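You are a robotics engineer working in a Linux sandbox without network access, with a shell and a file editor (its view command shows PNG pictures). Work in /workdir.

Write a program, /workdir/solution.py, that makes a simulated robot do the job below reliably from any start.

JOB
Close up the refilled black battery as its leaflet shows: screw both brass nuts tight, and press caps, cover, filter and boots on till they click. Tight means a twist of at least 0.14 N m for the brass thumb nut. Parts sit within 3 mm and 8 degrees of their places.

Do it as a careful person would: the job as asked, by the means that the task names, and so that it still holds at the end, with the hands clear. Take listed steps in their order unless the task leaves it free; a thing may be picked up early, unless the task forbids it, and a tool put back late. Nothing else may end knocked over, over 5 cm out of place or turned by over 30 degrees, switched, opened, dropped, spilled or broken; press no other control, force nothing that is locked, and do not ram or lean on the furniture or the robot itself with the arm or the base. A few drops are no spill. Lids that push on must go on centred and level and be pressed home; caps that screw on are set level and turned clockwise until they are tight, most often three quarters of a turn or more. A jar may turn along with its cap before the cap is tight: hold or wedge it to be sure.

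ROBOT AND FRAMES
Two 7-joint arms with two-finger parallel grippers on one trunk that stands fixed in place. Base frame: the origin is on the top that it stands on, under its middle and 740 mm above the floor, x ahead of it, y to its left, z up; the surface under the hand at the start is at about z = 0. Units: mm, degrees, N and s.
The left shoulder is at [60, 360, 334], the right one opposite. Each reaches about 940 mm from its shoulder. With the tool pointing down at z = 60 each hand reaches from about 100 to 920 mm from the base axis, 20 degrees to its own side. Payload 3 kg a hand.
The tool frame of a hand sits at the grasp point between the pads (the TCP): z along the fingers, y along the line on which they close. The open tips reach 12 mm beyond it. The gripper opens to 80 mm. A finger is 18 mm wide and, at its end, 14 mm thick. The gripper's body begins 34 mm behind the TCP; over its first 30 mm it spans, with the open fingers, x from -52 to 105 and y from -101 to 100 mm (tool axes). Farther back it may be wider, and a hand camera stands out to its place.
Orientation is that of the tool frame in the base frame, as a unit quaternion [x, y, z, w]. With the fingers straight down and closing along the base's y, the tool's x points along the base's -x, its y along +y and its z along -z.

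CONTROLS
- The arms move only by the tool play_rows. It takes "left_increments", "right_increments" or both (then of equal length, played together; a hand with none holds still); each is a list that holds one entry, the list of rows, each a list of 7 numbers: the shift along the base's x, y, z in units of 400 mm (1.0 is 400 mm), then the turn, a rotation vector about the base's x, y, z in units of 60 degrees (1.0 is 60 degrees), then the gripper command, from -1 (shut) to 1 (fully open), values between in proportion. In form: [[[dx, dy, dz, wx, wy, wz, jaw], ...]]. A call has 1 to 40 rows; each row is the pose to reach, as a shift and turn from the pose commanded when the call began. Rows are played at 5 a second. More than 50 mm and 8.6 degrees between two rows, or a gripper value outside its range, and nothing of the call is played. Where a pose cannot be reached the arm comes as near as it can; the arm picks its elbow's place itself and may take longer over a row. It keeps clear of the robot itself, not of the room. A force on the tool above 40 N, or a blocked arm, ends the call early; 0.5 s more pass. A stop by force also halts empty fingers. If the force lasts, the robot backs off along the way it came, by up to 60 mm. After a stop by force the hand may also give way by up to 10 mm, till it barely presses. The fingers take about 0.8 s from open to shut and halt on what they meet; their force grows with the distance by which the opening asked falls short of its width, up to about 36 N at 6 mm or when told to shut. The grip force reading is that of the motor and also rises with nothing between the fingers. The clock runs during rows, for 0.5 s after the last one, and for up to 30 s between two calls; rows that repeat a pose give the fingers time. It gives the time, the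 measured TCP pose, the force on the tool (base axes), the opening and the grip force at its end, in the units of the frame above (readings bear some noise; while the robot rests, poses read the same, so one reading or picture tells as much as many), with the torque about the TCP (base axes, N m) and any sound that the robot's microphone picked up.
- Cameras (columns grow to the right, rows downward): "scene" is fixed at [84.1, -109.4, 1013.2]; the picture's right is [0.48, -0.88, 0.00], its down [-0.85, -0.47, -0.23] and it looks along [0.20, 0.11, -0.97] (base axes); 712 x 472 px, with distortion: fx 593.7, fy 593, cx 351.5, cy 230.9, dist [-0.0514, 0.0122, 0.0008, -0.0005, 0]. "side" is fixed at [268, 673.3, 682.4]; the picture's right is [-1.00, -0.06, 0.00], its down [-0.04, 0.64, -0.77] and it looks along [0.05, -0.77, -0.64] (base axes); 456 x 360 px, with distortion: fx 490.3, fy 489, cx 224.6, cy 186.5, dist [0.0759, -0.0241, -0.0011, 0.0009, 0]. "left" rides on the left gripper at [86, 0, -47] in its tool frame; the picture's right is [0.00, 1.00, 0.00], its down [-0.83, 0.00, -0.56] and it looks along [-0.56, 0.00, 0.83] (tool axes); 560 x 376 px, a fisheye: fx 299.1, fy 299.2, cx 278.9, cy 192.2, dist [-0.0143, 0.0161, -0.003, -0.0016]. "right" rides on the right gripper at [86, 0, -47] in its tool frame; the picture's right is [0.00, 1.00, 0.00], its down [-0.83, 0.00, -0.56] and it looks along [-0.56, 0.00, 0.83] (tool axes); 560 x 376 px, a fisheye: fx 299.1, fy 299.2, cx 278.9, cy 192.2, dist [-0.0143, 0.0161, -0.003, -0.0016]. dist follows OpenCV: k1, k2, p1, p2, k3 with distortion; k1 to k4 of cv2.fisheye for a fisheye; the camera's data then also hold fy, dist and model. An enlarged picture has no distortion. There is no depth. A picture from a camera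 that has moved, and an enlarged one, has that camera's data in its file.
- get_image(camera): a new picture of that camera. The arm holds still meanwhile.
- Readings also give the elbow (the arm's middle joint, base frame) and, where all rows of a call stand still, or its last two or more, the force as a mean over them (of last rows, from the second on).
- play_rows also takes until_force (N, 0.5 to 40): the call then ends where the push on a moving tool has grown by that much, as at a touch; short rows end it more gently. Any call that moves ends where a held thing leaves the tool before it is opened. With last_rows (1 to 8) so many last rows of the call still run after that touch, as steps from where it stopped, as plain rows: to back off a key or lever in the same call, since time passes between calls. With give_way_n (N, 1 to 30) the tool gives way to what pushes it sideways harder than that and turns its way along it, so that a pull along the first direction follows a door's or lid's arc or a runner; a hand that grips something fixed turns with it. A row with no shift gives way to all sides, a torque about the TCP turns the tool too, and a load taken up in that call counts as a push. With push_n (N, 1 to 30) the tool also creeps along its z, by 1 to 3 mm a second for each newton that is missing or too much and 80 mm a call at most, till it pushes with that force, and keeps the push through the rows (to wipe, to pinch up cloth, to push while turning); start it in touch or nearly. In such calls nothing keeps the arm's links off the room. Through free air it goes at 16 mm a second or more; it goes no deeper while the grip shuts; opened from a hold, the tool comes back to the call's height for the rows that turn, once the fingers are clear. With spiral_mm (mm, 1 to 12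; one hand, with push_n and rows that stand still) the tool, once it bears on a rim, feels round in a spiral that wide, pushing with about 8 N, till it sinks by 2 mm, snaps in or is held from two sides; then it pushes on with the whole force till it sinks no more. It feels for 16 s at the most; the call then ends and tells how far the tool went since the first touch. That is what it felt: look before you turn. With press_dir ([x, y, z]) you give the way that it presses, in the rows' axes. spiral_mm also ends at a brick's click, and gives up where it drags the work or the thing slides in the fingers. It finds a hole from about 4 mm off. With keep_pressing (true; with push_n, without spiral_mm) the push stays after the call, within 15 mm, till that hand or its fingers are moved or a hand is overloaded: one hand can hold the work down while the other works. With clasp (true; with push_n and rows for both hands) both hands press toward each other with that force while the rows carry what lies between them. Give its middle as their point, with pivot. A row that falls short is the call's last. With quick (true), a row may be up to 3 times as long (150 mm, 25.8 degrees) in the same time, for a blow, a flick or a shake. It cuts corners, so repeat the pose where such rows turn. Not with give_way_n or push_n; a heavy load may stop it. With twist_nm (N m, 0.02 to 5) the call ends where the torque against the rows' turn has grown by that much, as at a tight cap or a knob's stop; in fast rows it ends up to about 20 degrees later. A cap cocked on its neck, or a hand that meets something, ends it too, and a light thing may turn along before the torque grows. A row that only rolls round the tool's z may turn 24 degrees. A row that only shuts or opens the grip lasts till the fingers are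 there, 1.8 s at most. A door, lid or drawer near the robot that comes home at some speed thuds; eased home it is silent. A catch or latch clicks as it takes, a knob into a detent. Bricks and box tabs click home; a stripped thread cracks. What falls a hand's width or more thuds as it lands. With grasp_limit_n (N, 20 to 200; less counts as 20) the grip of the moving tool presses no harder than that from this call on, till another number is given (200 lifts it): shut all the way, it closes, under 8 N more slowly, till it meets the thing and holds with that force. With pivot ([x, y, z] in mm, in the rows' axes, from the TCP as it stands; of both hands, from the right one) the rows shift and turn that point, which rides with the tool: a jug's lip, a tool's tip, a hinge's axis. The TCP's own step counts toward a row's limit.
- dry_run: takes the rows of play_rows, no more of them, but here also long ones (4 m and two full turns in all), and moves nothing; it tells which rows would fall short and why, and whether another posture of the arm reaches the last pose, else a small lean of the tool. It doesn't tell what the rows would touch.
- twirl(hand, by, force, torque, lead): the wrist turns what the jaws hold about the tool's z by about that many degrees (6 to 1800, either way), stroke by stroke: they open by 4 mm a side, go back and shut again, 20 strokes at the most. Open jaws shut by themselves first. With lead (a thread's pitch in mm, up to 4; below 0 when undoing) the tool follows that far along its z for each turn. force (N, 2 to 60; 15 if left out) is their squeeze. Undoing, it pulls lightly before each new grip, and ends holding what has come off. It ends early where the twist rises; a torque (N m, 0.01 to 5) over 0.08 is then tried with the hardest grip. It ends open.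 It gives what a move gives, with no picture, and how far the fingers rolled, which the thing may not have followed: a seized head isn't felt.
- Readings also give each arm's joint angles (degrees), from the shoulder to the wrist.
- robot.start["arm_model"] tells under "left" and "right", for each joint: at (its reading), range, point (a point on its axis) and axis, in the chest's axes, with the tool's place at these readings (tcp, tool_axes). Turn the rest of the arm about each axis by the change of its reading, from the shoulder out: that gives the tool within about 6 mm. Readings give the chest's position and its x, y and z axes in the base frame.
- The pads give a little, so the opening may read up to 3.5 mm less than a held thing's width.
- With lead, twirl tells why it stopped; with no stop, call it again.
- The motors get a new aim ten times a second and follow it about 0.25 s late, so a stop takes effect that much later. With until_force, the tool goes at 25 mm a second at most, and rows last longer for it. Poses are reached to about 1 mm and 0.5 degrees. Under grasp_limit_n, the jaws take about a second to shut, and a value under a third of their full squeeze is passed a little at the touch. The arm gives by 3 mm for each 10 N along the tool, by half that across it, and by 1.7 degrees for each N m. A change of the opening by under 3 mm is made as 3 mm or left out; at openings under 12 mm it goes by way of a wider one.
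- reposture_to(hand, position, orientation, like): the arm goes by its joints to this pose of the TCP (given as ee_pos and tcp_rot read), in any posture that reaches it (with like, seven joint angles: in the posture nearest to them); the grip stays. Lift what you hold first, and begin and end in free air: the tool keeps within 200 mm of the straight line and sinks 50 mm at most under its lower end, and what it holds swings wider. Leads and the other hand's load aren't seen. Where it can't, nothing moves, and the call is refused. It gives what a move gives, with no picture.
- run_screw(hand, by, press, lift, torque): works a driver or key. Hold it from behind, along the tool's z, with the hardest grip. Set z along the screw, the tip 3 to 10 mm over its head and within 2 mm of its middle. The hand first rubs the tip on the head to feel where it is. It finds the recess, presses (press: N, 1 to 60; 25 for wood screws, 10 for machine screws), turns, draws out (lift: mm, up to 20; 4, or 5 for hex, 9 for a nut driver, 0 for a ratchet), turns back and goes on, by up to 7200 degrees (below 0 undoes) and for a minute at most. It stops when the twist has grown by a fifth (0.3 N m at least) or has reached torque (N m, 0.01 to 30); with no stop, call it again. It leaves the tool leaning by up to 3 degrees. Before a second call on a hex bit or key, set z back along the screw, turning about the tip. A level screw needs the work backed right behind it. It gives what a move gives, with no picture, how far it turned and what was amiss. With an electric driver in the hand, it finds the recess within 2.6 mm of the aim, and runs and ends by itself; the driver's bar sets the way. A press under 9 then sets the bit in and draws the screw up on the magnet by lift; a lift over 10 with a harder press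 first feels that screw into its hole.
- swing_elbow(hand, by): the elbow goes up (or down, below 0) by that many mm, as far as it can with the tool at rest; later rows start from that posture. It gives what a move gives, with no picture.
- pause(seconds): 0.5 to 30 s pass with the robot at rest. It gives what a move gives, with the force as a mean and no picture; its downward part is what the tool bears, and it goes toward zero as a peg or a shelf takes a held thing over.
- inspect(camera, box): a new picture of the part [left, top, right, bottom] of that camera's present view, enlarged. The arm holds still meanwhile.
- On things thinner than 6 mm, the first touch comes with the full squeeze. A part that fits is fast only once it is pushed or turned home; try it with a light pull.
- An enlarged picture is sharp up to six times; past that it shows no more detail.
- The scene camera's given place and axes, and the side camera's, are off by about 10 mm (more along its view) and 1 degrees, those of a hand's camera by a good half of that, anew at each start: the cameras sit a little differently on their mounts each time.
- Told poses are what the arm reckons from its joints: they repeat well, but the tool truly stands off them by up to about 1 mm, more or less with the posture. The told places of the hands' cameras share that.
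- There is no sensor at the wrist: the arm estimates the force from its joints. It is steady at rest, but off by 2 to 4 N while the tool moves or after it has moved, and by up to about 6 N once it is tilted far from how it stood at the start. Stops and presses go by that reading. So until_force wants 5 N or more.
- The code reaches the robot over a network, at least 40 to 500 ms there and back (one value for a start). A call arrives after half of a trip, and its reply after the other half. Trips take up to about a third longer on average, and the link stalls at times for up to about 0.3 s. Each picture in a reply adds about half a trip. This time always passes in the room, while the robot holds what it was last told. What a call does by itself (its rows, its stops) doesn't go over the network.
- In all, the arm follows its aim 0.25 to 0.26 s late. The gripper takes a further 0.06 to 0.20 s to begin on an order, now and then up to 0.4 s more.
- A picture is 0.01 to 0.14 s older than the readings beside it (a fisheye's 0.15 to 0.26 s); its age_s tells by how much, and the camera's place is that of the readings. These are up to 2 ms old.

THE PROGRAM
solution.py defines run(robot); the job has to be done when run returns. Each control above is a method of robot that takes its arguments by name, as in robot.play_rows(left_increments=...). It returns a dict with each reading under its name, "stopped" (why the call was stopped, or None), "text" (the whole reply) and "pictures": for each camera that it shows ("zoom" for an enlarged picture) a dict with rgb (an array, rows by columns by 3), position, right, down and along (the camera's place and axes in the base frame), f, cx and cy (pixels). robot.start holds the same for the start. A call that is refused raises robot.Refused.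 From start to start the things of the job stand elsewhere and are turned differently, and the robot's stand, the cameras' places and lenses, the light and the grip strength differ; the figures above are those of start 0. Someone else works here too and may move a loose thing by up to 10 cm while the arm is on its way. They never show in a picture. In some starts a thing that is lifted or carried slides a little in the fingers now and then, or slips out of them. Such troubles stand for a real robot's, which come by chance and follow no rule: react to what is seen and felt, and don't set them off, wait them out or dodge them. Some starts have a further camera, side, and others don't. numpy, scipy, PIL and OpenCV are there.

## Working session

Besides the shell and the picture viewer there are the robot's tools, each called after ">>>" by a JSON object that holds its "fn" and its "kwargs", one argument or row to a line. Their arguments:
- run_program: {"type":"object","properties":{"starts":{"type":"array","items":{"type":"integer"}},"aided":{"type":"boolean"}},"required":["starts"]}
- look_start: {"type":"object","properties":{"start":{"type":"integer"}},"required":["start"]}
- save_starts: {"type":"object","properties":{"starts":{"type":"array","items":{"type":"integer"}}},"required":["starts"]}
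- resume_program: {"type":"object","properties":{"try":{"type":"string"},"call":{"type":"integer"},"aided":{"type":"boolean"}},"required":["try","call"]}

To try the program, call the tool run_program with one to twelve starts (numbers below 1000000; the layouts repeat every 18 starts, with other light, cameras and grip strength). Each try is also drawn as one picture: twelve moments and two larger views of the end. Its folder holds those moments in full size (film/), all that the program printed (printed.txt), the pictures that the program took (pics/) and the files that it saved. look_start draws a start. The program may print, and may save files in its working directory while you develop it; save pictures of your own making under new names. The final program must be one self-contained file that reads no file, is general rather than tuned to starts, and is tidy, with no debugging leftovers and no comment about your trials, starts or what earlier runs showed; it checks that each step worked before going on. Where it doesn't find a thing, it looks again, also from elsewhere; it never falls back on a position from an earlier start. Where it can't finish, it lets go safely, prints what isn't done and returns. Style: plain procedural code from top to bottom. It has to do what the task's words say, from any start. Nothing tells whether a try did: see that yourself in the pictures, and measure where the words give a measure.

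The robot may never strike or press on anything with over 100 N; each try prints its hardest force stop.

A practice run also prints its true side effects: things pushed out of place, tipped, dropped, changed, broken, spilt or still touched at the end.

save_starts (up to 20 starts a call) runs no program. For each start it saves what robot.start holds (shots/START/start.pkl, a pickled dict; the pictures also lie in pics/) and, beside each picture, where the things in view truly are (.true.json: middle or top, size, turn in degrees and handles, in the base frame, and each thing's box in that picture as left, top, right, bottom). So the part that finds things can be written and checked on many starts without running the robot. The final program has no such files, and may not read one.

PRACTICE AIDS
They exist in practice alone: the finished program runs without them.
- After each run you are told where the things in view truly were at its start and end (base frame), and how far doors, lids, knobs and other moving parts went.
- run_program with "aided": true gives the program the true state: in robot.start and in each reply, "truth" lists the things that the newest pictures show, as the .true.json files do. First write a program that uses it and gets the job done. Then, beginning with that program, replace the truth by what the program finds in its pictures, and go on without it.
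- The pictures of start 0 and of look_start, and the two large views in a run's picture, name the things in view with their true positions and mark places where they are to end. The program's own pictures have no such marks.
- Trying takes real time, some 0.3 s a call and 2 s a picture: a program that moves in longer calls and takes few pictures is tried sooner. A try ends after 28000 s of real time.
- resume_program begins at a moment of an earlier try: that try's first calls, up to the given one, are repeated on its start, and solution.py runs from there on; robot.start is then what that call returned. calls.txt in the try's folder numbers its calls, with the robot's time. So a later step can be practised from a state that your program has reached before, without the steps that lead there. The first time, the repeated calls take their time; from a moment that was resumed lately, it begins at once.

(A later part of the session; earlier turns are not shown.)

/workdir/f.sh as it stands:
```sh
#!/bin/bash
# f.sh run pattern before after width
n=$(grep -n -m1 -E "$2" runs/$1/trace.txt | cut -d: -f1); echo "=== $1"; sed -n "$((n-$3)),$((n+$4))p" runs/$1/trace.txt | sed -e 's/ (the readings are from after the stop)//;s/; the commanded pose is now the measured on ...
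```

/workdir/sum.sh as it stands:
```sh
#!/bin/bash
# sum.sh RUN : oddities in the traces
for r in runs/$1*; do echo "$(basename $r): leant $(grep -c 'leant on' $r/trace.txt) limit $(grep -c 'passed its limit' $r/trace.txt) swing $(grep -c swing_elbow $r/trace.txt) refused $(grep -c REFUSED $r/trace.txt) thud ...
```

>>> {"fn": "run_program", "kwargs": {
  "starts": [54,55,56,57,58,59,60,61,62,63,64,65],
  "aided": true
}}

```text
start 54: the program ran to its end; ended at 1426 s after 778 calls; force stops 0; side effects: none; picture: runs/030_start54/film.png
truly, at the start (base frame, mm): refilled battery middle [305.0, 13.0, 58.0], turned 96.0 degrees; terminal spacer middle [248.0, -257.0, 5.0], turned -154.0 degrees; terminal spacer middle [325.0, -208.0, 5.0], turned -71.0 degrees; rubber valve cap middle [385.0, 208.0, 6.0], turned 132.0 degrees; rubber valve cap middle [204.0, 106.0, 6.0], turned -94.0 degrees; rubber valve cap middle [209.0, 2.0, 6.0], turned 18.0 degrees; rubber valve cap middle [216.0, 46.0, 6.0], turned 117.0 degrees; rubber valve cap middle [171.0, 117.0, 6.0], turned -31.0 degrees; rubber valve cap middle [159.0, 184.0, 6.0], turned -177.0 degrees; long valve cover middle [413.0, 69.0, 7.0], turned -100.0 degrees; white vent filter middle [110.0, 26.0, 9.0], turned -26.0 degrees; brass thumb nut middle [284.0, 141.0, 6.0], turned 70.0 degrees; brass thumb nut middle [359.0, -166.0, 6.0], turned -42.0 degrees; red terminal boot middle [171.0, 50.0, 15.0], turned 145.0 degrees; black terminal boot middle [349.0, -257.0, 15.0], turned -1.0 degrees; leaflet middle [589.0, -36.0, 133.0], turned -87.0 degrees
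truly, at the end (base frame, mm): refilled battery middle [303.0, 13.0, 58.0], turned 96.0 degrees; terminal spacer middle [266.0, 71.0, 98.0], turned -64.0 degrees; terminal spacer middle [280.0, -51.0, 98.0], turned -82.0 degrees; rubber valve cap middle [326.0, -20.0, 86.0], turned 118.0 degrees; rubber valve cap middle [320.0, 27.0, 86.0], turned -171.0 degrees; rubber valve cap middle [318.0, 50.0, 86.0], turned 5.0 degrees; rubber valve cap middle [315.0, 74.0, 86.0], turned -144.0 degrees; rubber valve cap middle [323.0, 4.0, 86.0], turned -107.0 degrees; rubber valve cap middle [328.0, -43.0, 86.0], turned 155.0 degrees; long valve cover middle [322.0, 15.0, 87.0], turned -83.0 degrees; white vent filter middle [272.0, 10.0, 95.0], turned -63.0 degrees; brass thumb nut middle [266.0, 70.0, 108.0], turned 59.0 degrees; brass thumb nut middle [280.0, -51.0, 108.0], turned -51.0 degrees; red terminal boot middle [280.0, -51.0, 105.0], turned 79.0 degrees; black terminal boot middle [266.0, 70.0, 105.0], turned 55.0 degrees
The battery is closed up.

start 55: the program ran to its end; ended at 1387 s after 766 calls; force stops 0; side effects: none; picture: runs/030_start55/film.png
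truly, at the start (base frame, mm): refilled battery middle [228.0, -80.0, 58.0], turned -85.0 degrees; terminal spacer middle [120.0, -168.0, 5.0], turned -69.0 degrees; terminal spacer middle [91.0, 0.0, 5.0], turned 20.0 degrees; rubber valve cap middle [198.0, 122.0, 6.0], turned -62.0 degrees; rubber valve cap middle [440.0, 117.0, 6.0], turned -37.0 degrees; rubber valve cap middle [307.0, -129.0, 6.0], turned 129.0 degrees; rubber valve cap middle [142.0, 131.0, 6.0], turned 157.0 degrees; rubber valve cap middle [309.0, -69.0, 6.0], turned 167.0 degrees; rubber valve cap middle [60.0, -56.0, 6.0], turned 155.0 degrees; long valve cover middle [319.0, 234.0, 7.0], turned -80.0 degrees; white vent filter middle [259.0, 57.0, 9.0], turned 147.0 degrees; brass thumb nut middle [141.0, -66.0, 6.0], turned 107.0 degrees; brass thumb nut middle [297.0, -205.0, 6.0], turned -123.0 degrees; red terminal boot middle [21.0, -100.0, 15.0], turned 156.0 degrees; black terminal boot middle [334.0, -292.0, 15.0], turned 146.0 degrees; leaflet middle [555.0, -145.0, 133.0], turned -87.0 degrees
truly, at the end (base frame, mm): refilled battery middle [229.0, -79.0, 58.0], turned -85.0 degrees; terminal spacer middle [264.0, -137.0, 98.0], turned -39.0 degrees; terminal spacer middle [254.0, -16.0, 98.0], turned 16.0 degrees; rubber valve cap middle [207.0, -45.0, 86.0], turned -88.0 degrees; rubber valve cap middle [209.0, -69.0, 86.0], turned -57.0 degrees; rubber valve cap middle [215.0, -139.0, 86.0], turned 134.0 degrees; rubber valve cap middle [205.0, -22.0, 86.0], turned 131.0 degrees; rubber valve cap middle [213.0, -116.0, 86.0], turned 172.0 degrees; rubber valve cap middle [211.0, -92.0, 86.0], turned -104.0 degrees; long valve cover middle [210.0, -81.0, 87.0],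 turned -86.0 degrees; white vent filter middle [260.0, -76.0, 95.0], turned 170.0 degrees; brass thumb nut middle [264.0, -137.0, 108.0], turned 113.0 degrees; brass thumb nut middle [254.0, -16.0, 108.0], turned -159.0 degrees; red terminal boot middle [254.0, -16.0, 105.0], turned 102.0 degrees; black terminal boot middle [264.0, -137.0, 105.0], turned -160.0 degrees
The battery is closed up.

start 56: the program ran to its end; ended at 1278 s after 691 calls; force stops 0; side effects: none; picture: runs/030_start56/film.png
truly, at the start (base frame, mm): refilled battery middle [152.0, -78.0, 58.0], turned 154.0 degrees; terminal spacer middle [186.0, 66.0, 5.0], turned 163.0 degrees; terminal spacer middle [340.0, -122.0, 5.0], turned -28.0 degrees; rubber valve cap middle [245.0, 35.0, 6.0], turned 8.0 degrees; rubber valve cap middle [226.0, -178.0, 6.0], turned -71.0 degrees; rubber valve cap middle [369.0, -70.0, 6.0], turned 38.0 degrees; rubber valve cap middle [-3.0, -198.0, 6.0], turned 154.0 degrees; rubber valve cap middle [382.0, 16.0, 6.0], turned -52.0 degrees; rubber valve cap middle [355.0, -238.0, 6.0], turned -14.0 degrees; long valve cover middle [331.0, 77.0, 7.0], turned -90.0 degrees; white vent filter middle [186.0, -298.0, 9.0], turned -85.0 degrees; brass thumb nut middle [290.0, -259.0, 6.0], turned 98.0 degrees; brass thumb nut middle [158.0, -250.0, 6.0], turned -143.0 degrees; red terminal boot middle [243.0, -244.0, 15.0], turned 106.0 degrees; black terminal boot middle [375.0, -293.0, 15.0], turned 41.0 degrees; leaflet middle [553.0, -54.0, 133.0], turned -86.0 degrees
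truly, at the end (base frame, mm): refilled battery middle [151.0, -78.0, 58.0], turned 154.0 degrees; terminal spacer middle [83.0, -79.0, 98.0], turned 110.0 degrees; terminal spacer middle [192.0, -133.0, 98.0], turned -23.0 degrees; rubber valve cap middle [191.0, -77.0, 86.0], turned 81.0 degrees; rubber valve cap middle [107.0, -35.0, 86.0], turned -174.0 degrees; rubber valve cap middle [170.0, -67.0, 86.0], turned -26.0 degrees; rubber valve cap middle [128.0, -46.0, 86.0], turned 44.0 degrees; rubber valve cap middle [149.0, -56.0, 86.0], turned -72.0 degrees; rubber valve cap middle [212.0, -87.0, 86.0], turned 71.0 degrees; long valve cover middle [160.0, -61.0, 87.0], turned -26.0 degrees; white vent filter middle [138.0, -106.0, 95.0], turned -94.0 degrees; brass thumb nut middle [193.0, -132.0, 108.0], turned 170.0 degrees; brass thumb nut middle [83.0, -78.0, 108.0], turned 164.0 degrees; red terminal boot middle [193.0, -132.0, 105.0], turned 161.0 degrees; black terminal boot middle [83.0, -78.0, 105.0], turned -17.0 degrees
The battery is closed up.

start 57: the program ran to its end; ended at 1310 s after 750 calls; force stops 1, the hardest at 40 N; side effects: none; picture: runs/030_start57/film.png
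truly, at the start (base frame, mm): refilled battery middle [214.0, -45.0, 58.0], turned 114.0 degrees; terminal spacer middle [114.0, -65.0, 5.0], turned -130.0 degrees; terminal spacer middle [94.0, -113.0, 5.0], turned -61.0 degrees; rubber valve cap middle [383.0, 111.0, 6.0], turned 177.0 degrees; rubber valve cap middle [410.0, -43.0, 6.0], turned 86.0 degrees; rubber valve cap middle [154.0, 152.0, 6.0], turned -132.0 degrees; rubber valve cap middle [60.0, -214.0, 6.0], turned 94.0 degrees; rubber valve cap middle [276.0, -201.0, 6.0], turned -174.0 degrees; rubber valve cap middle [384.0, -78.0, 6.0], turned -115.0 degrees; long valve cover middle [237.0, 161.0, 7.0], turned -96.0 degrees; white vent filter middle [364.0, -173.0, 9.0], turned 60.0 degrees; brass thumb nut middle [333.0, -303.0, 6.0], turned 86.0 degrees; brass thumb nut middle [329.0, -111.0, 6.0], turned -168.0 degrees; red terminal boot middle [320.0, -46.0, 15.0], turned 117.0 degrees; black terminal boot middle [114.0, -205.0, 15.0], turned 52.0 degrees; leaflet middle [544.0, -167.0, 133.0], turned -91.0 degrees
truly, at the end (base frame, mm): refilled battery middle [213.0, -46.0, 58.0], turned 114.0 degrees; terminal spacer middle [161.0, -2.0, 98.0], turned -5.0 degrees; terminal spacer middle [211.0, -113.0, 98.0], turned -155.0 degrees; rubber valve cap middle [255.0, -91.0, 86.0], turned -167.0 degrees; rubber valve cap middle [225.0, -27.0, 86.0], turned 30.0 degrees; rubber valve cap middle [216.0, -6.0, 86.0], turned -144.0 degrees; rubber valve cap middle [206.0, 16.0, 86.0], turned 125.0 degrees; rubber valve cap middle [245.0, -70.0, 86.0], turned -29.0 degrees; rubber valve cap middle [235.0, -48.0, 86.0], turned -149.0 degrees; long valve cover middle [230.0, -38.0, 87.0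], turned -65.0 degrees; white vent filter middle [185.0, -58.0, 95.0], turned -62.0 degrees; brass thumb nut middle [161.0, -2.0, 108.0], turned -18.0 degrees; brass thumb nut middle [211.0, -113.0, 108.0], turned -42.0 degrees; red terminal boot middle [211.0, -113.0, 105.0], turned 123.0 degrees; black terminal boot middle [161.0, -2.0, 105.0], turned -45.0 degrees
cap: the arm fell short of its aim
cover: the hand met something on its way down
red boot: the red boot slipped out of the fingers
The battery is closed up.

start 58: the program ran to its end; ended at 1195 s after 633 calls; force stops 0; side effects: none; picture: runs/030_start58/film.png
truly, at the start (base frame, mm): refilled battery middle [261.0, -30.0, 58.0], turned -101.0 degrees; terminal spacer middle [358.0, 87.0, 5.0], turned 176.0 degrees; terminal spacer middle [149.0, 8.0, 5.0], turned 50.0 degrees; rubber valve cap middle [398.0, 0.0, 6.0], turned 83.0 degrees; rubber valve cap middle [352.0, 181.0, 6.0], turned -33.0 degrees; rubber valve cap middle [398.0, 55.0, 6.0], turned 76.0 degrees; rubber valve cap middle [254.0, 138.0, 6.0], turned 163.0 degrees; rubber valve cap middle [210.0, 184.0, 6.0], turned -179.0 degrees; rubber valve cap middle [241.0, 261.0, 6.0], turned 127.0 degrees; long valve cover middle [126.0, 198.0, 7.0], turned 89.0 degrees; white vent filter middle [432.0, 18.0, 9.0], turned 64.0 degrees; brass thumb nut middle [348.0, -47.0, 6.0], turned -102.0 degrees; brass thumb nut middle [352.0, -185.0, 6.0], turned 35.0 degrees; red terminal boot middle [130.0, -148.0, 15.0], turned 163.0 degrees; black terminal boot middle [403.0, -64.0, 15.0], turned 16.0 degrees; leaflet middle [582.0, 510.0, 133.0], turned -90.0 degrees
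truly, at the end (base frame, mm): refilled battery middle [262.0, -30.0, 58.0], turned -101.0 degrees; terminal spacer middle [303.0, 24.0, 98.0], turned 57.0 degrees; terminal spacer middle [280.0, -95.0, 98.0], turned 27.0 degrees; rubber valve cap middle [232.0, -84.0, 86.0], turned 119.0 degrees; rubber valve cap middle [250.0, 8.0, 86.0], turned -62.0 degrees; rubber valve cap middle [246.0, -15.0, 86.0], turned 4.0 degrees; rubber valve cap middle [241.0, -38.0, 86.0], turned 7.0 degrees; rubber valve cap middle [255.0, 31.0, 86.0], turned 143.0 degrees; rubber valve cap middle [237.0, -61.0, 86.0], turned 103.0 degrees; long valve cover middle [243.0, -26.0, 87.0], turned 79.0 degrees; white vent filter middle [293.0, -36.0, 95.0], turned 37.0 degrees; brass thumb nut middle [280.0, -96.0, 108.0], turned -138.0 degrees; brass thumb nut middle [303.0, 24.0, 108.0], turned 26.0 degrees; red terminal boot middle [303.0, 24.0, 105.0], turned -180.0 degrees; black terminal boot middle [280.0, -96.0, 105.0], turned 13.0 degrees
cover: the cover sits askew in the fingers
cover: the cover slipped out of the fingers
The battery is closed up.

start 59: the program ran to its end; ended at 1119 s after 630 calls; force stops 0; side effects: none; picture: runs/030_start59/film.png
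truly, at the start (base frame, mm): refilled battery middle [344.0, -103.0, 58.0], turned -1.0 degrees; terminal spacer middle [321.0, -319.0, 5.0], turned 10.0 degrees; terminal spacer middle [236.0, -38.0, 5.0], turned -133.0 degrees; rubber valve cap middle [289.0, 164.0, 6.0], turned -91.0 degrees; rubber valve cap middle [100.0, -98.0, 6.0], turned 177.0 degrees; rubber valve cap middle [311.0, 115.0, 6.0], turned -110.0 degrees; rubber valve cap middle [280.0, -217.0, 6.0], turned -90.0 degrees; rubber valve cap middle [114.0, -9.0, 6.0], turned 120.0 degrees; rubber valve cap middle [121.0, -56.0, 6.0], turned -162.0 degrees; long valve cover middle [401.0, 71.0, 7.0], turned -107.0 degrees; white vent filter middle [295.0, -254.0, 9.0], turned -36.0 degrees; brass thumb nut middle [245.0, -312.0, 6.0], turned 5.0 degrees; brass thumb nut middle [420.0, -312.0, 6.0], turned -57.0 degrees; red terminal boot middle [53.0, -148.0, 15.0], turned -148.0 degrees; black terminal boot middle [373.0, -207.0, 15.0], turned 43.0 degrees; leaflet middle [612.0, -217.0, 133.0], turned -86.0 degrees
truly, at the end (base frame, mm): refilled battery middle [343.0, -102.0, 58.0], turned -1.0 degrees; terminal spacer middle [283.0, -71.0, 98.0], turned -80.0 degrees; terminal spacer middle [405.0, -75.0, 98.0], turned -48.0 degrees; rubber valve cap middle [402.0, -123.0, 86.0], turned 130.0 degrees; rubber valve cap middle [331.0, -121.0, 86.0], turned 82.0 degrees; rubber valve cap middle [284.0, -120.0, 86.0], turned -34.0 degrees; rubber valve cap middle [378.0, -122.0, 86.0], turned -18.0 degrees; rubber valve cap middle [308.0, -121.0, 86.0], turned 165.0 degrees; rubber valve cap middle [355.0, -122.0, 86.0], turned 175.0 degrees; long valve cover middle [343.0, -121.0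, 87.0], turned 179.0 degrees; white vent filter middle [344.0, -71.0, 95.0], turned -8.0 degrees; brass thumb nut middle [405.0, -74.0, 108.0], turned 114.0 degrees; brass thumb nut middle [283.0, -71.0, 108.0], turned -123.0 degrees; red terminal boot middle [283.0, -71.0, 105.0], turned 157.0 degrees; black terminal boot middle [405.0, -74.0, 105.0], turned -64.0 degrees
The battery is closed up.

start 60: the program ran to its end; ended at 1217 s after 644 calls; force stops 0; side effects: none; picture: runs/030_start60/film.png
truly, at the start (base frame, mm): refilled battery middle [323.0, 9.0, 58.0], turned 94.0 degrees; terminal spacer middle [220.0, 103.0, 5.0], turned -75.0 degrees; terminal spacer middle [414.0, 48.0, 5.0], turned -156.0 degrees; rubber valve cap middle [185.0, -53.0, 6.0], turned -152.0 degrees; rubber valve cap middle [258.0, 188.0, 6.0], turned -165.0 degrees; rubber valve cap middle [414.0, -19.0, 6.0], turned -170.0 degrees; rubber valve cap middle [349.0, -125.0, 6.0], turned 113.0 degrees; rubber valve cap middle [260.0, 229.0, 6.0], turned -25.0 degrees; rubber valve cap middle [226.0, 184.0, 6.0], turned 84.0 degrees; long valve cover middle [405.0, 200.0, 7.0], turned -98.0 degrees; white vent filter middle [146.0, -130.0, 9.0], turned -132.0 degrees; brass thumb nut middle [462.0, 87.0, 6.0], turned -145.0 degrees; brass thumb nut middle [235.0, -168.0, 6.0], turned 104.0 degrees; red terminal boot middle [171.0, -4.0, 15.0], turned 0.0 degrees; black terminal boot middle [226.0, -28.0, 15.0], turned 165.0 degrees; plate pack middle [371.0, -316.0, 60.0], turned -90.0 degrees
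truly, at the end (base frame, mm): refilled battery middle [323.0, 9.0, 58.0], turned 94.0 degrees; terminal spacer middle [297.0, -54.0, 98.0], turned -75.0 degrees; terminal spacer middle [289.0, 68.0, 98.0], turned 151.0 degrees; rubber valve cap middle [339.0, 45.0, 86.0], turned -119.0 degrees; rubber valve cap middle [344.0, -25.0, 86.0], turned 138.0 degrees; rubber valve cap middle [338.0, 69.0, 86.0], turned 135.0 degrees; rubber valve cap middle [341.0, 22.0, 86.0], turned 123.0 degrees; rubber valve cap middle [345.0, -48.0, 86.0], turned -46.0 degrees; rubber valve cap middle [342.0, -2.0, 86.0], turned 32.0 degrees; long valve cover middle [342.0, 10.0, 87.0], turned -86.0 degrees; white vent filter middle [292.0, 7.0, 95.0], turned -163.0 degrees; brass thumb nut middle [289.0, 68.0, 108.0], turned 115.0 degrees; brass thumb nut middle [297.0, -54.0, 108.0], turned 80.0 degrees; red terminal boot middle [297.0, -54.0, 105.0], turned -70.0 degrees; black terminal boot middle [289.0, 68.0, 105.0], turned 46.0 degrees
cap: the fingers did not close on the cap
The battery is closed up.

start 61: the program ran to its end; ended at 1052 s after 628 calls; force stops 0; side effects: none; picture: runs/030_start61/film.png
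truly, at the start (base frame, mm): refilled battery middle [170.0, 28.0, 58.0], turned -24.0 degrees; terminal spacer middle [133.0, 134.0, 5.0], turned -17.0 degrees; terminal spacer middle [264.0, -196.0, 5.0], turned -15.0 degrees; rubber valve cap middle [397.0, -68.0, 6.0], turned -90.0 degrees; rubber valve cap middle [220.0, 271.0, 6.0], turned -47.0 degrees; rubber valve cap middle [62.0, 175.0, 6.0], turned -20.0 degrees; rubber valve cap middle [304.0, 201.0, 6.0], turned 53.0 degrees; rubber valve cap middle [327.0, 28.0, 6.0], turned 138.0 degrees; rubber valve cap middle [331.0, -23.0, 6.0], turned 64.0 degrees; long valve cover middle [407.0, 229.0, 7.0], turned -110.0 degrees; white vent filter middle [186.0, -112.0, 9.0], turned -123.0 degrees; brass thumb nut middle [470.0, -202.0, 6.0], turned -23.0 degrees; brass thumb nut middle [328.0, 159.0, 6.0], turned 34.0 degrees; red terminal boot middle [343.0, -129.0, 15.0], turned -88.0 degrees; black terminal boot middle [289.0, -141.0, 15.0], turned 150.0 degrees; leaflet middle [621.0, 46.0, 133.0], turned -89.0 degrees
truly, at the end (base frame, mm): refilled battery middle [170.0, 28.0, 58.0], turned -24.0 degrees; terminal spacer middle [126.0, 80.0, 98.0], turned 147.0 degrees; rubber valve cap middle [108.0, 35.0, 86.0], turned -16.0 degrees; rubber valve cap middle [194.0, -4.0, 86.0], turned 93.0 degrees; rubber valve cap middle [173.0, 5.0, 86.0], turned 43.0 degrees; rubber valve cap middle [130.0, 25.0, 86.0], turned 93.0 degrees; rubber valve cap middle [215.0, -14.0, 86.0], turned 131.0 degrees; rubber valve cap middle [151.0, 15.0, 86.0], turned 90.0 degrees; long valve cover middle [162.0, 10.0, 87.0], turned -25.0 degrees; white vent filter middle [183.0, 56.0, 95.0], turned -156.0 degrees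; brass thumb nut middle [238.0, 30.0, 108.0], turned 62.0 degrees; brass thumb nut middle [127.0, 80.0, 108.0], turned 2.0 degrees; red terminal boot middle [127.0, 80.0, 105.0], turned -42.0 degrees; black terminal boot middle [238.0, 30.0, 105.0], turned 9.0 degrees
cap: the cap is no longer where it was seen
The battery is closed up.

start 62: the program ran to its end; ended at 1767 s after 1021 calls; force stops 0; side effects: none; picture: runs/030_start62/film.png
truly, at the start (base frame, mm): refilled battery middle [56.0, 160.0, 58.0], turned -121.0 degrees; terminal spacer middle [287.0, 265.0, 5.0], turned 55.0 degrees; terminal spacer middle [342.0, 361.0, 5.0], turned -16.0 degrees; rubber valve cap middle [335.0, 104.0, 6.0], turned -174.0 degrees; rubber valve cap middle [165.0, 442.0, 6.0], turned 67.0 degrees; rubber valve cap middle [73.0, 517.0, 6.0], turned 160.0 degrees; rubber valve cap middle [283.0, 332.0, 6.0], turned -34.0 degrees; rubber valve cap middle [214.0, 104.0, 6.0], turned -47.0 degrees; rubber valve cap middle [220.0, 342.0, 6.0], turned 88.0 degrees; long valve cover middle [253.0, 472.0, 7.0], turned 90.0 degrees; white vent filter middle [224.0, 301.0, 9.0], turned 163.0 degrees; brass thumb nut middle [340.0, 402.0, 6.0], turned 33.0 degrees; brass thumb nut middle [325.0, 9.0, 6.0], turned -133.0 degrees; red terminal boot middle [382.0, 122.0, 15.0], turned 83.0 degrees; black terminal boot middle [117.0, 24.0, 15.0], turned 57.0 degrees; leaflet middle [539.0, 177.0, 133.0], turned -91.0 degrees
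truly, at the end (base frame, mm): refilled battery middle [58.0, 160.0, 58.0], turned -121.0 degrees; terminal spacer middle [115.0, 197.0, 99.0], turned 19.0 degrees; terminal spacer middle [53.0, 93.0, 98.0], turned 136.0 degrees; rubber valve cap middle [59.0, 200.0, 86.0], turned -169.0 degrees; rubber valve cap middle [11.0, 120.0, 86.0], turned 85.0 degrees; rubber valve cap middle [35.0, 160.0, 86.0], turned 23.0 degrees; rubber valve cap middle [47.0, 180.0, 86.0], turned -102.0 degrees; rubber valve cap middle [71.0, 221.0, 86.0], turned -121.0 degrees; rubber valve cap middle [23.0, 140.0, 86.0], turned 157.0 degrees; long valve cover middle [41.0, 170.0, 87.0], turned 60.0 degrees; white vent filter middle [84.0, 145.0, 95.0], turned -171.0 degrees; brass thumb nut middle [52.0, 93.0, 108.0], turned 132.0 degrees; brass thumb nut middle [115.0, 198.0, 109.0], turned -72.0 degrees; red terminal boot middle [115.0, 198.0, 105.0], turned 155.0 degrees; black terminal boot middle [52.0, 93.0, 105.0], turned 139.0 degrees
cap: the arm fell short of its aim
cap: the fingers did not close on the cap
cap: stopped in row 8 (left hand): the arm was blocked (arm near the other arm); the commanded pose is now the measured one
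cap: the cap has not clicked
cap: the cap has not clicked
cover: the cover is no longer where it was seen
The battery is closed up.

start 63: the program ran to its end; ended at 1105 s after 675 calls; force stops 1, the hardest at 44 N; side effects: none; picture: runs/030_start63/film.png
truly, at the start (base frame, mm): refilled battery middle [269.0, -34.0, 58.0], turned 5.0 degrees; terminal spacer middle [204.0, 49.0, 5.0], turned -171.0 degrees; terminal spacer middle [132.0, -101.0, 5.0], turned 10.0 degrees; rubber valve cap middle [203.0, 264.0, 6.0], turned 127.0 degrees; rubber valve cap middle [264.0, 326.0, 6.0], turned 94.0 degrees; rubber valve cap middle [261.0, 208.0, 6.0], turned 41.0 degrees; rubber valve cap middle [385.0, 139.0, 6.0], turned -31.0 degrees; rubber valve cap middle [72.0, 130.0, 6.0], turned -116.0 degrees; rubber valve cap middle [393.0, 69.0, 6.0], turned 40.0 degrees; long valve cover middle [421.0, 251.0, 7.0], turned -77.0 degrees; white vent filter middle [439.0, -20.0, 9.0], turned -23.0 degrees; brass thumb nut middle [268.0, 77.0, 6.0], turned -2.0 degrees; brass thumb nut middle [181.0, 206.0, 6.0], turned 0.0 degrees; red terminal boot middle [309.0, 186.0, 15.0], turned 67.0 degrees; black terminal boot middle [128.0, 4.0, 15.0], turned 85.0 degrees; leaflet middle [601.0, 17.0, 133.0], turned -86.0 degrees
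truly, at the end (base frame, mm): refilled battery middle [268.0, -34.0, 58.0], turned 6.0 degrees; terminal spacer middle [326.0, 3.0, 98.0], turned 53.0 degrees; terminal spacer middle [205.0, -11.0, 98.0], turned -164.0 degrees; rubber valve cap middle [329.0, -47.0, 86.0], turned 15.0 degrees; rubber valve cap middle [306.0, -50.0, 86.0], turned -19.0 degrees; rubber valve cap middle [235.0, -57.0, 86.0], turned 108.0 degrees; rubber valve cap middle [212.0, -60.0, 86.0], turned 54.0 degrees; rubber valve cap middle [282.0, -52.0, 86.0], turned 134.0 degrees; rubber valve cap middle [259.0, -55.0, 86.0], turned 133.0 degrees; long valve cover middle [270.0, -53.0, 87.0], turned 6.0 degrees; white vent filter middle [265.0, -4.0, 95.0], turned 22.0 degrees; brass thumb nut middle [326.0, 2.0, 108.0], turned -157.0 degrees; brass thumb nut middle [205.0, -11.0, 108.0], turned 17.0 degrees; red terminal boot middle [205.0, -11.0, 105.0], turned 106.0 degrees; black terminal boot middle [326.0, 2.0, 105.0], turned 154.0 degrees
The battery is closed up.

start 64: the program ran to its end; ended at 1380 s after 823 calls; force stops 0; side effects: none; picture: runs/030_start64/film.png
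truly, at the start (base frame, mm): refilled battery middle [271.0, -16.0, 58.0], turned -93.0 degrees; terminal spacer middle [362.0, -16.0, 5.0], turned -106.0 degrees; terminal spacer middle [389.0, -154.0, 5.0], turned 120.0 degrees; rubber valve cap middle [283.0, -156.0, 6.0], turned -17.0 degrees; rubber valve cap middle [451.0, -34.0, 6.0], turned -140.0 degrees; rubber valve cap middle [313.0, 228.0, 6.0], turned 4.0 degrees; rubber valve cap middle [166.0, 78.0, 6.0], turned -12.0 degrees; rubber valve cap middle [177.0, -6.0, 6.0], turned -89.0 degrees; rubber valve cap middle [49.0, 149.0, 6.0], turned -163.0 degrees; long valve cover middle [429.0, 80.0, 7.0], turned 107.0 degrees; white vent filter middle [228.0, -161.0, 9.0], turned -29.0 degrees; brass thumb nut middle [88.0, -108.0, 6.0], turned 137.0 degrees; brass thumb nut middle [376.0, -56.0, 6.0], turned -180.0 degrees; red terminal boot middle [253.0, -251.0, 15.0], turned 173.0 degrees; black terminal boot middle [451.0, -142.0, 15.0], turned -139.0 degrees; leaflet middle [591.0, 1.0, 133.0], turned -88.0 degrees
truly, at the end (base frame, mm): refilled battery middle [272.0, -16.0, 58.0], turned -93.0 degrees; terminal spacer middle [299.0, -79.0, 98.0], turned -75.0 degrees; terminal spacer middle [306.0, 43.0, 98.0], turned 118.0 degrees; rubber valve cap middle [253.0, -27.0, 86.0], turned -20.0 degrees; rubber valve cap middle [255.0, 20.0, 86.0], turned -68.0 degrees; rubber valve cap middle [256.0, 43.0, 86.0], turned -17.0 degrees; rubber valve cap middle [254.0, -4.0, 86.0], turned -116.0 degrees; rubber valve cap middle [251.0, -50.0, 86.0], turned -106.0 degrees; rubber valve cap middle [250.0, -74.0, 86.0], turned 140.0 degrees; long valve cover middle [253.0, -15.0, 87.0], turned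 87.0 degrees; white vent filter middle [303.0, -18.0, 95.0], turned 61.0 degrees; brass thumb nut middle [305.0, 43.0, 108.0], turned 147.0 degrees; brass thumb nut middle [299.0, -79.0, 108.0], turned -148.0 degrees; red terminal boot middle [305.0, 43.0, 105.0], turned 169.0 degrees; black terminal boot middle [299.0, -79.0, 105.0], turned 170.0 degrees
cap: the cap is no longer where it was seen
cap: the hand met something on its way down
cap: stopped in row 2 (left hand): the arm was blocked (arm near the other arm); the commanded pose is now the measured one
The battery is closed up.

start 65: the program ran to its end; ended at 1271 s after 737 calls; force stops 1, the hardest at 40 N; side effects: none; picture: runs/030_start65/film.png
truly, at the start (base frame, mm): refilled battery middle [332.0, -65.0, 58.0], turned 178.0 degrees; terminal spacer middle [202.0, -110.0, 5.0], turned 178.0 degrees; terminal spacer middle [510.0, -245.0, 5.0], turned -74.0 degrees; rubber valve cap middle [261.0, -155.0, 6.0], turned 108.0 degrees; rubber valve cap middle [196.0, 9.0, 6.0], turned -175.0 degrees; rubber valve cap middle [119.0, -97.0, 6.0], turned -86.0 degrees; rubber valve cap middle [146.0, 253.0, 6.0], turned 98.0 degrees; rubber valve cap middle [220.0, 192.0, 6.0], turned 63.0 degrees; rubber valve cap middle [180.0, 145.0, 6.0], turned 6.0 degrees; long valve cover middle [394.0, 73.0, 7.0], turned -180.0 degrees; white vent filter middle [252.0, 145.0, 9.0], turned -164.0 degrees; brass thumb nut middle [265.0, 63.0, 6.0], turned -118.0 degrees; brass thumb nut middle [88.0, -45.0, 6.0], turned 69.0 degrees; red terminal boot middle [436.0, 137.0, 15.0], turned 43.0 degrees; black terminal boot middle [208.0, -155.0, 15.0], turned -147.0 degrees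; plate pack middle [371.0, -316.0, 60.0], turned -90.0 degrees
truly, at the end (base frame, mm): refilled battery middle [332.0, -66.0, 58.0], turned 178.0 degrees; terminal spacer middle [392.0, -98.0, 98.0], turned 98.0 degrees; terminal spacer middle [271.0, -94.0, 98.0], turned -17.0 degrees; rubber valve cap middle [274.0, -45.0, 86.0], turned 173.0 degrees; rubber valve cap middle [345.0, -47.0, 86.0], turned 176.0 degrees; rubber valve cap middle [321.0, -46.0, 86.0], turned -148.0 degrees; rubber valve cap middle [298.0, -45.0, 86.0], turned -157.0 degrees; rubber valve cap middle [392.0, -49.0, 86.0], turned -53.0 degrees; rubber valve cap middle [368.0, -48.0, 86.0], turned -115.0 degrees; long valve cover middle [333.0, -47.0, 87.0], turned 178.0 degrees; white vent filter middle [331.0, -97.0, 95.0], turned -170.0 degrees; brass thumb nut middle [392.0, -98.0, 108.0], turned 161.0 degrees; brass thumb nut middle [270.0, -94.0, 108.0], turned 33.0 degrees; red terminal boot middle [392.0, -98.0, 105.0], turned 30.0 degrees; black terminal boot middle [270.0, -94.0, 105.0], turned 163.0 degrees
cap: the cap is no longer where it was seen
cover: stopped in row 8 (left hand): the force on the tool passed its limit at 40 N (the readings are from after the stop); the commanded pose is now the measured one
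The battery is closed up.
```

```bash
cd /workdir && ./sum.sh 030; ./f.sh 030_start57 "passed its limit" 3 2 190; ./f.sh 030_start57 "met something" 6 0 170; ./f.sh 030_start63 "passed its limit" 3 1 190; ./f.sh 030_start65 "passed its limit" 6 2 190; ./f.sh 030_start64 "met something" 6 0 170
```

```text
030_start54: leant 0 limit 0 swing 10 refused 0 thud 0 cpu 126.
030_start55: leant 0 limit 0 swing 0 refused 0 thud 0 cpu 113.
030_start56: leant 0 limit 0 swing 0 refused 0 thud 0 cpu 82.0
030_start57: leant 0 limit 1 swing 0 refused 0 thud 0 cpu 107.
030_start58: leant 0 limit 0 swing 0 refused 0 thud 0 cpu 72.2
030_start59: leant 0 limit 0 swing 0 refused 0 thud 0 cpu 66.3
030_start60: leant 0 limit 0 swing 4 refused 0 thud 0 cpu 82.8
030_start61: leant 0 limit 0 swing 0 refused 0 thud 0 cpu 73.8
030_start62: leant 0 limit 0 swing 4 refused 0 thud 0 cpu 148.
030_start63: leant 0 limit 1 swing 0 refused 0 thud 0 cpu 81.2
030_start64: leant 0 limit 0 swing 0 refused 0 thud 0 cpu 134.
030_start65: leant 0 limit 2 swing 1 refused 0 thud 0 cpu 114.
=== 030_start57
355 583.2 press_on_top  l [184.3,-59.4,141.3] F [-1.9,-0.4,0.0] w 0.0 29.8  
356 585.4 press_on_top  l [185.0,-58.9,123.7] F [-1.0,-0.1,2.8] w 0.0 29.7  
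357 588.0 press_on_top  l [185.1,-59.0,119.9] F [-1.9,0.3,4.3] w 0.0 29.0  stopped in row 10: TOUCH
358 591.1 press<press_on_top  l [184.9,-58.9,116.5] F [0.3,0.4,2.5] w 0.0 0.2  heard: snap | stopped in row 13: LIMIT 40 N
360 592.4 press_on_top  l [184.3,-59.7,140.4] F [-0.8,-0.5,-0.4] w 0.0 0.1  
362 593.7   l [184.2,-60.2,150.1] F [-1.7,0.1,-0.9] w 0.0 0.1  
=== 030_start57
292 476.5 travel  r [237.3,162.0,88.4] F [-0.3,-0.8,1.7] w 0.0 29.2  
  chose (1.2,'right',[237.0,162.0,18.0,85.0,0.0],[42,27,28,126,-25,32,4])
293 478.1 pick_up  r [237.2,162.0,88.3] F [-0.2,-0.8,1.6] w 79.2 0.1  
  sight cover [243.9 159.5] 0.56
295 479.8 pick_up  r [237.2,162.0,88.3] F [-0.3,-0.8,1.7] w 53.3 0.0  
296 483.4 lower<pick_up  r [243.5,159.1,27.2] F [-0.8,0.8,2.1] w 53.3 0.1  stopped in row 15: TOUCH
!! cover: the hand met something on its way down
=== 030_start63
142 203.5 press_on_top  r [259.3,-55.3,127.2] F [1.0,0.3,0.6] w 0.0 29.6  
143 205.7 press_on_top  r [259.9,-54.7,108.3] F [0.2,0.5,0.7] w 0.0 29.3  
144 208.2 press_on_top  r [259.9,-54.5,104.3] F [0.7,0.1,2.7] w 0.0 29.3  stopped in row 10: TOUCH
145 210.0 press<press_on_top  r [260.0,-53.3,103.0] F [0.4,2.6,4.0] w 0.3 1.1  heard: snap | stopped in row 6: LIMIT 44 N
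147 211.4 press_on_top  r [260.2,-53.9,127.5] F [0.2,-0.1,0.0] w 0.0 0.0  
=== 030_start65
356 574.9 travel<slide_cover  l [393.5,73.6,96.3] F [0.3,-0.8,-0.3] w 79.9 0.0  
  chose (2.2,'left',[374.0,114.0,27.0,-115.0,0.0],[16,11,23,149,-12,22,-40])
357 576.2 slide_cover  l [393.5,73.7,96.3] F [0.2,-0.9,-0.3] w 39.9 0.1  
358 579.6 lower<slide_cover  l [394.1,73.9,39.8] F [-0.1,-1.1,-1.4] w 39.9 0.0  
359 581.4 lower<slide_cover  l [393.6,74.2,31.0] F [-0.5,-0.4,-0.2] w 39.9 0.1  
360 584.1 slide_cover  l [393.7,74.4,26.8] F [-0.8,-1.9,1.5] w 39.9 0.5  stopped in row 11: TOUCH
361 586.1 slide_cover  l [393.3,74.3,26.9] F [0.1,-1.6,-0.1] w 39.9 0.0  stopped in row 8: LIMIT 40 N
!! cover: stopped in row 8: LIMIT 40 N
363 588.0 recover  l [393.3,74.1,170.3] F [-0.5,-0.1,-0.3] w 39.9 0.0  
=== 030_start64
  chose None
195 291.4 travel<move_part  r [176.7,-5.2,85.7] F [-0.4,-0.2,-0.2] w 0.0 29.0  
  chose (7.4,'right',[177.0,-5.0,16.0,6.0,-10.0],[-27,-18,114,161,34,12,48])
196 292.8 pick_up<move_part  r [176.7,-5.1,85.6] F [-0.4,-0.2,-0.3] w 22.9 0.1  
  sight cap [177.7  -5.6] 0.86
198 295.9 lower<pick_up  r [177.0,-5.3,38.2] F [-0.5,0.5,-0.4] w 22.9 0.0  stopped in row 12: the arm was blocked (arm near the robot's body)
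!! cap: the hand met something on its way down
```

```bash
cd /workdir && for r in runs/02[478]* runs/030*; do grep -E " slide_cover(<fetch)? " $r/trace.txt | grep -A1 TOUCH | grep -v "^--" | sed -e 's/ (the readings.*//;s/Tz [-0-9.]* //;s/ (left hand)//;s/ (right hand)//;s/the force on the tool passed its//;s/, /,/g;s/slide_cover[<a-z]*//' | cut -c1-110| paste - - | sed "s/^/$(basename $r) /"; done; ./f.sh 030_start62 "has not clicked" 26 22 140
```

```text
024_start34 280 417.7   l [440.8,37.2,26.9] F [1.5,-0.2,0.7] w 40.0 0.1  stopped in row 13: TOUCH	281 421.1   l [402.2,56.7,26.9] F [2.9,-1.8,7.4] w 40.0 0.5  
027_start46 294 448.6   l [429.7,78.1,27.0] F [0.4,0.8,0.6] w 40.0 0.1  stopped in row 14: TOUCH	295 453.2   l [389.4,157.9,26.8] F [2.2,-2.7,8.3] w 39.8 0.1  
028_start36 330 627.6   l [411.0,68.9,26.9] F [-0.3,-0.5,0.1] w 40.0 0.0  stopped in row 10: TOUCH	331 632.8   l [372.0,168.6,26.9] F [-0.4,-1.8,7.7] w 39.8 0.0  
030_start54 348 574.5   l [413.8,69.7,27.5] F [-0.4,0.9,-4.3] w 40.0 0.0  stopped in row 13: TOUCH	349 579.6   l [373.9,168.3,27.1] F [3.4,-2.6,3.9] w 40.0 0.1  
030_start64 416 633.6   l [428.6,79.7,27.3] F [0.0,0.1,0.4] w 40.0 0.0  stopped in row 13: TOUCH	417 637.5   l [409.9,138.8,26.7] F [1.0,-3.1,7.1] w 39.7 0.0  
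030_start65 360 584.1   l [393.7,74.4,26.8] F [-0.8,-1.9,1.5] w 39.9 0.5  stopped in row 11: TOUCH	361 586.1   l [393.3,74.3,26.9] F [0.1,-1.6,-0.1] w 39.9 0.0  stopped in row 8:  limit at 40 N
030_start65 369 603.7   l [394.0,74.0,26.6] F [0.4,1.3,0.7] w 39.9 0.0  stopped in row 10: TOUCH	370 607.5   l [335.8,92.9,26.7] F [1.3,-0.3,7.1] w 40.3 0.6  
=== 030_start62
337 574.8 pick_up  r [264.8,208.7,56.1] F [0.3,0.6,0.0] w 11.7 4.0  
339 578.4 travel<go_over_seat  r [143.7,174.8,166.1] F [0.6,-0.6,-0.2] w 11.7 4.5  
340 581.4 travel<go_over_seat  r [22.5,140.3,158.6] F [0.1,-0.1,-0.8] w 11.7 3.9  
  chose (4.5,'right',[22.0,140.0,99.0,239.0,-20.0],[56,19,36,124,0,58,-147])
  battery [ 57.35 160.59  -0.15 238.78] 0.83 195
342 583.2 bring_in  r [23.3,140.4,158.6] F [0.4,0.5,-0.3] w 11.7 4.9  
343 585.9 bring_in  r [23.2,140.7,120.6] F [-0.3,0.1,-0.7] w 11.7 3.7  
   measure_hold<bring_in [-0.2  0.  -0.6] 0.86
   measure_hold<bring_in [-0.2  0.1 -0.6] 0.89
   measure_hold<bring_in [-0.2  0.1 -0.6] 0.84
345 588.2 bring_in  r [22.8,140.7,106.0] F [0.1,0.0,0.3] w 11.7 3.9  
346 590.4 bring_in  r [23.1,140.9,99.4] F [0.1,0.1,0.9] w 13.8 8.6  
347 591.6 bring_in  r [23.2,140.8,99.3] F [0.1,-0.2,1.1] w 13.9 8.1  
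348 592.9 let_go  r [23.2,140.8,99.3] F [0.0,-0.1,1.0] w 23.0 0.1  
350 594.2 press_on_top  r [22.8,140.9,130.0] F [1.2,1.2,-0.1] w 23.0 0.1  
351 595.5 press_on_top  r [22.8,140.9,130.0] F [1.2,1.3,0.0] w 0.0 25.6  
352 597.9 press_on_top  r [21.9,137.3,110.2] F [-0.1,0.8,0.4] w 0.0 25.6  
353 601.3 press_on_top  r [21.9,137.4,106.9] F [-0.1,1.3,4.2] w 0.0 26.1  
354 604.8 press<press_on_top  r [22.5,137.7,106.9] F [1.1,0.1,3.6] w 0.0 25.6  stopped in row 14: TOUCH
356 606.2 press_on_top  r [22.0,137.2,128.5] F [0.8,-1.4,-0.9] w 0.0 25.2  
358 607.6 press_on_top  r [22.0,137.2,128.4] F [0.7,-1.7,-0.9] w 0.0 26.3  
359 608.7 press_on_top  r [22.0,137.2,128.4] F [0.8,-1.6,-0.8] w 0.0 25.7  
360 610.9 press_on_top  r [21.0,137.0,111.0] F [0.7,-0.2,-0.9] w 0.0 25.7  
361 613.5 press_on_top  r [20.9,137.1,106.8] F [0.5,-0.7,-0.1] w 0.0 26.0  stopped in row 10: TOUCH
362 618.0 press<press_on_top  r [21.6,138.1,106.8] F [1.5,-0.3,3.7] w 0.0 25.9  stopped in row 19: TOUCH
364 619.3 press_on_top  r [21.8,137.5,128.7] F [1.9,-0.5,-0.7] w 0.0 26.1  
!! cap: the cap has not clicked
366 620.7 recover  r [21.2,137.2,169.1] F [0.7,-0.6,-1.2] w 0.0 25.9  
368 623.5 travel<go_over_seat  r [23.0,140.3,156.7] F [0.2,-0.4,0.1] w 0.0 25.5  
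  chose (3.9,'right',[23.0,141.0,98.0,239.0,-20.0],[55,19,37,124,-1,58,-146])
  battery [ 57.22 160.37   0.2  238.82] 0.75 194
370 625.2   r [23.1,140.3,156.7] F [0.2,-0.3,0.1] w 23.0 0.1  
   seen_above_home [-0.   0.   1.4] 0.84
372 626.8 press_on_top  r [23.1,140.3,156.7] F [0.3,-0.3,0.1] w 0.0 25.8  
373 630.2 press_on_top  r [21.2,137.1,110.0] F [1.0,-0.5,0.1] w 0.0 25.0  
374 633.3 press_on_top  r [21.7,137.4,107.1] F [0.8,-0.3,1.0] w 0.0 25.6  stopped in row 12: TOUCH
375 637.5 press<press_on_top  r [22.1,138.6,106.7] F [1.0,-0.5,3.3] w 0.0 25.9  stopped in row 18: TOUCH
377 638.8 press_on_top  r [21.9,137.4,129.3] F [0.1,-0.8,-1.0] w 0.0 25.5  
379 640.1 press_on_top  r [21.9,136.3,129.2] F [-0.2,-1.2,-1.5] w 0.0 25.6  
380 641.1 press_on_top  r [21.9,136.3,129.2] F [0.0,-1.1,-1.4] w 0.0 26.3  
381 643.4 press_on_top  r [21.2,136.2,109.9] F [0.1,0.4,-1.0] w 0.0 25.2  
382 646.3 press_on_top  r [21.0,136.8,106.9] F [0.3,0.3,-0.4] w 0.0 25.5  stopped in row 12: TOUCH
383 650.7 press<press_on_top  r [21.5,137.1,106.0] F [0.4,-0.7,1.0] w 0.0 25.4  heard: snap | stopped in row 19: TOUCH
385 652.0 press_on_top  r [21.2,136.5,129.8] F [0.3,-0.3,-1.2] w 0.0 25.6  
387 653.3   r [21.4,136.1,149.9] F [-0.6,0.1,-0.8] w 0.0 25.8  
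== STEP cap True 5
  chose None
  chose None
389 659.4 take_posture<park  r [413.7,-128.6,302.4] F [-0.4,-0.1,-0.3] w 0.0 25.8  
```

```bash
cd /workdir && for r in 024_start44 027_start26 030_start62; do echo $r; grep -E "press<press_on_top|== STEP" runs/$r/trace.txt | sed -e 's/ (the readings.*//;s/Tz [-0-9.]* //;s/ (left hand)//;s/ (right hand)//;s/the force on the tool passed its//;s/, /,/g;s/press<press_on_top//;s/F \[[^]]*\]//;s/stopped in //;s/heard: //;s/^[0-9]* [0-9.]* *//' | awk '/STEP/{print s; s=""; next}{s=s" | "$0}' | head -6 | cut -c1-260; done; echo; for r in runs/028* runs/030*; do echo -n "$(basename $r | cut -c10-):$(grep -c 'press<press_on_top' $r/trace.txt) "; done
```

```text
024_start44
 | r [71.8,223.7,105.4]  w 0.0 27.7  snap
 | r [57.3,200.3,103.3]  w 0.0 28.1  snap
 | r [45.7,180.1,103.4]  w 0.0 28.0  snap | row 18: TOUCH
 | r [33.3,159.2,103.3]  w 0.0 27.5  snap | row 17: TOUCH
 | r [21.2,138.6,106.7]  w 0.0 27.4  row 18: TOUCH | r [21.7,138.3,106.7]  w 0.0 28.5  row 18: TOUCH | r [20.8,136.7,105.9]  w 0.0 28.1  snap | row 18: TOUCH
 | r [8.7,117.4,105.6]  w 0.0 28.0  snap | row 18: TOUCH
027_start26
 | r [70.3,222.3,105.8]  w 0.0 21.7  snap | row 19: TOUCH
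 | r [56.7,200.4,103.4]  w 0.0 21.8  snap | row 20: TOUCH
 | r [44.8,180.1,103.4]  w 0.0 22.2  snap | row 18: TOUCH
 | r [32.6,159.3,103.5]  w 0.0 21.0  snap | row 18: TOUCH
 | r [20.0,138.1,106.7]  w 0.0 21.7  row 17: TOUCH | r [19.7,138.6,106.7]  w 0.0 21.6  row 21: TOUCH | r [20.3,136.9,106.9]  w 0.0 22.0  row 18: TOUCH | r [19.7,136.6,105.8]  w 0.0 21.7  snap | row 18: TOUCH
 | r [7.8,116.4,105.7]  w 0.0 22.3  snap | row 17: TOUCH
030_start62
 | r [71.2,223.4,105.8]  w 0.0 26.1  snap
 | r [57.9,201.1,103.4]  w 0.0 25.6  snap
 | r [46.9,180.7,103.6]  w 0.0 26.3  snap | row 18: TOUCH
 | r [33.8,159.7,103.4]  w 0.0 25.4  snap | row 18: TOUCH
 | r [22.5,137.7,106.9]  w 0.0 25.6  row 14: TOUCH | r [21.6,138.1,106.8]  w 0.0 25.9  row 19: TOUCH | r [22.1,138.6,106.7]  w 0.0 25.9  row 18: TOUCH | r [21.5,137.1,106.0]  w 0.0 25.4  snap | row 19: TOUCH
 | r [9.8,118.3,107.1]  w 0.0 26.3  row 14: TOUCH | r [9.6,118.3,107.1]  w 0.0 25.7  row 19: TOUCH | r [9.5,117.8,107.1]  w 0.0 25.4  row 17: TOUCH | r [9.0,117.2,105.9]  w 0.0 25.5  snap | row 20: TOUCH

36:7 41:7 42:7 43:7 47:6 48:7 50:7 51:7 53:7 54:6 55:7 56:7 57:7 58:6 59:7 60:7 61:6 62:13 63:7 64:7 65:7 
```

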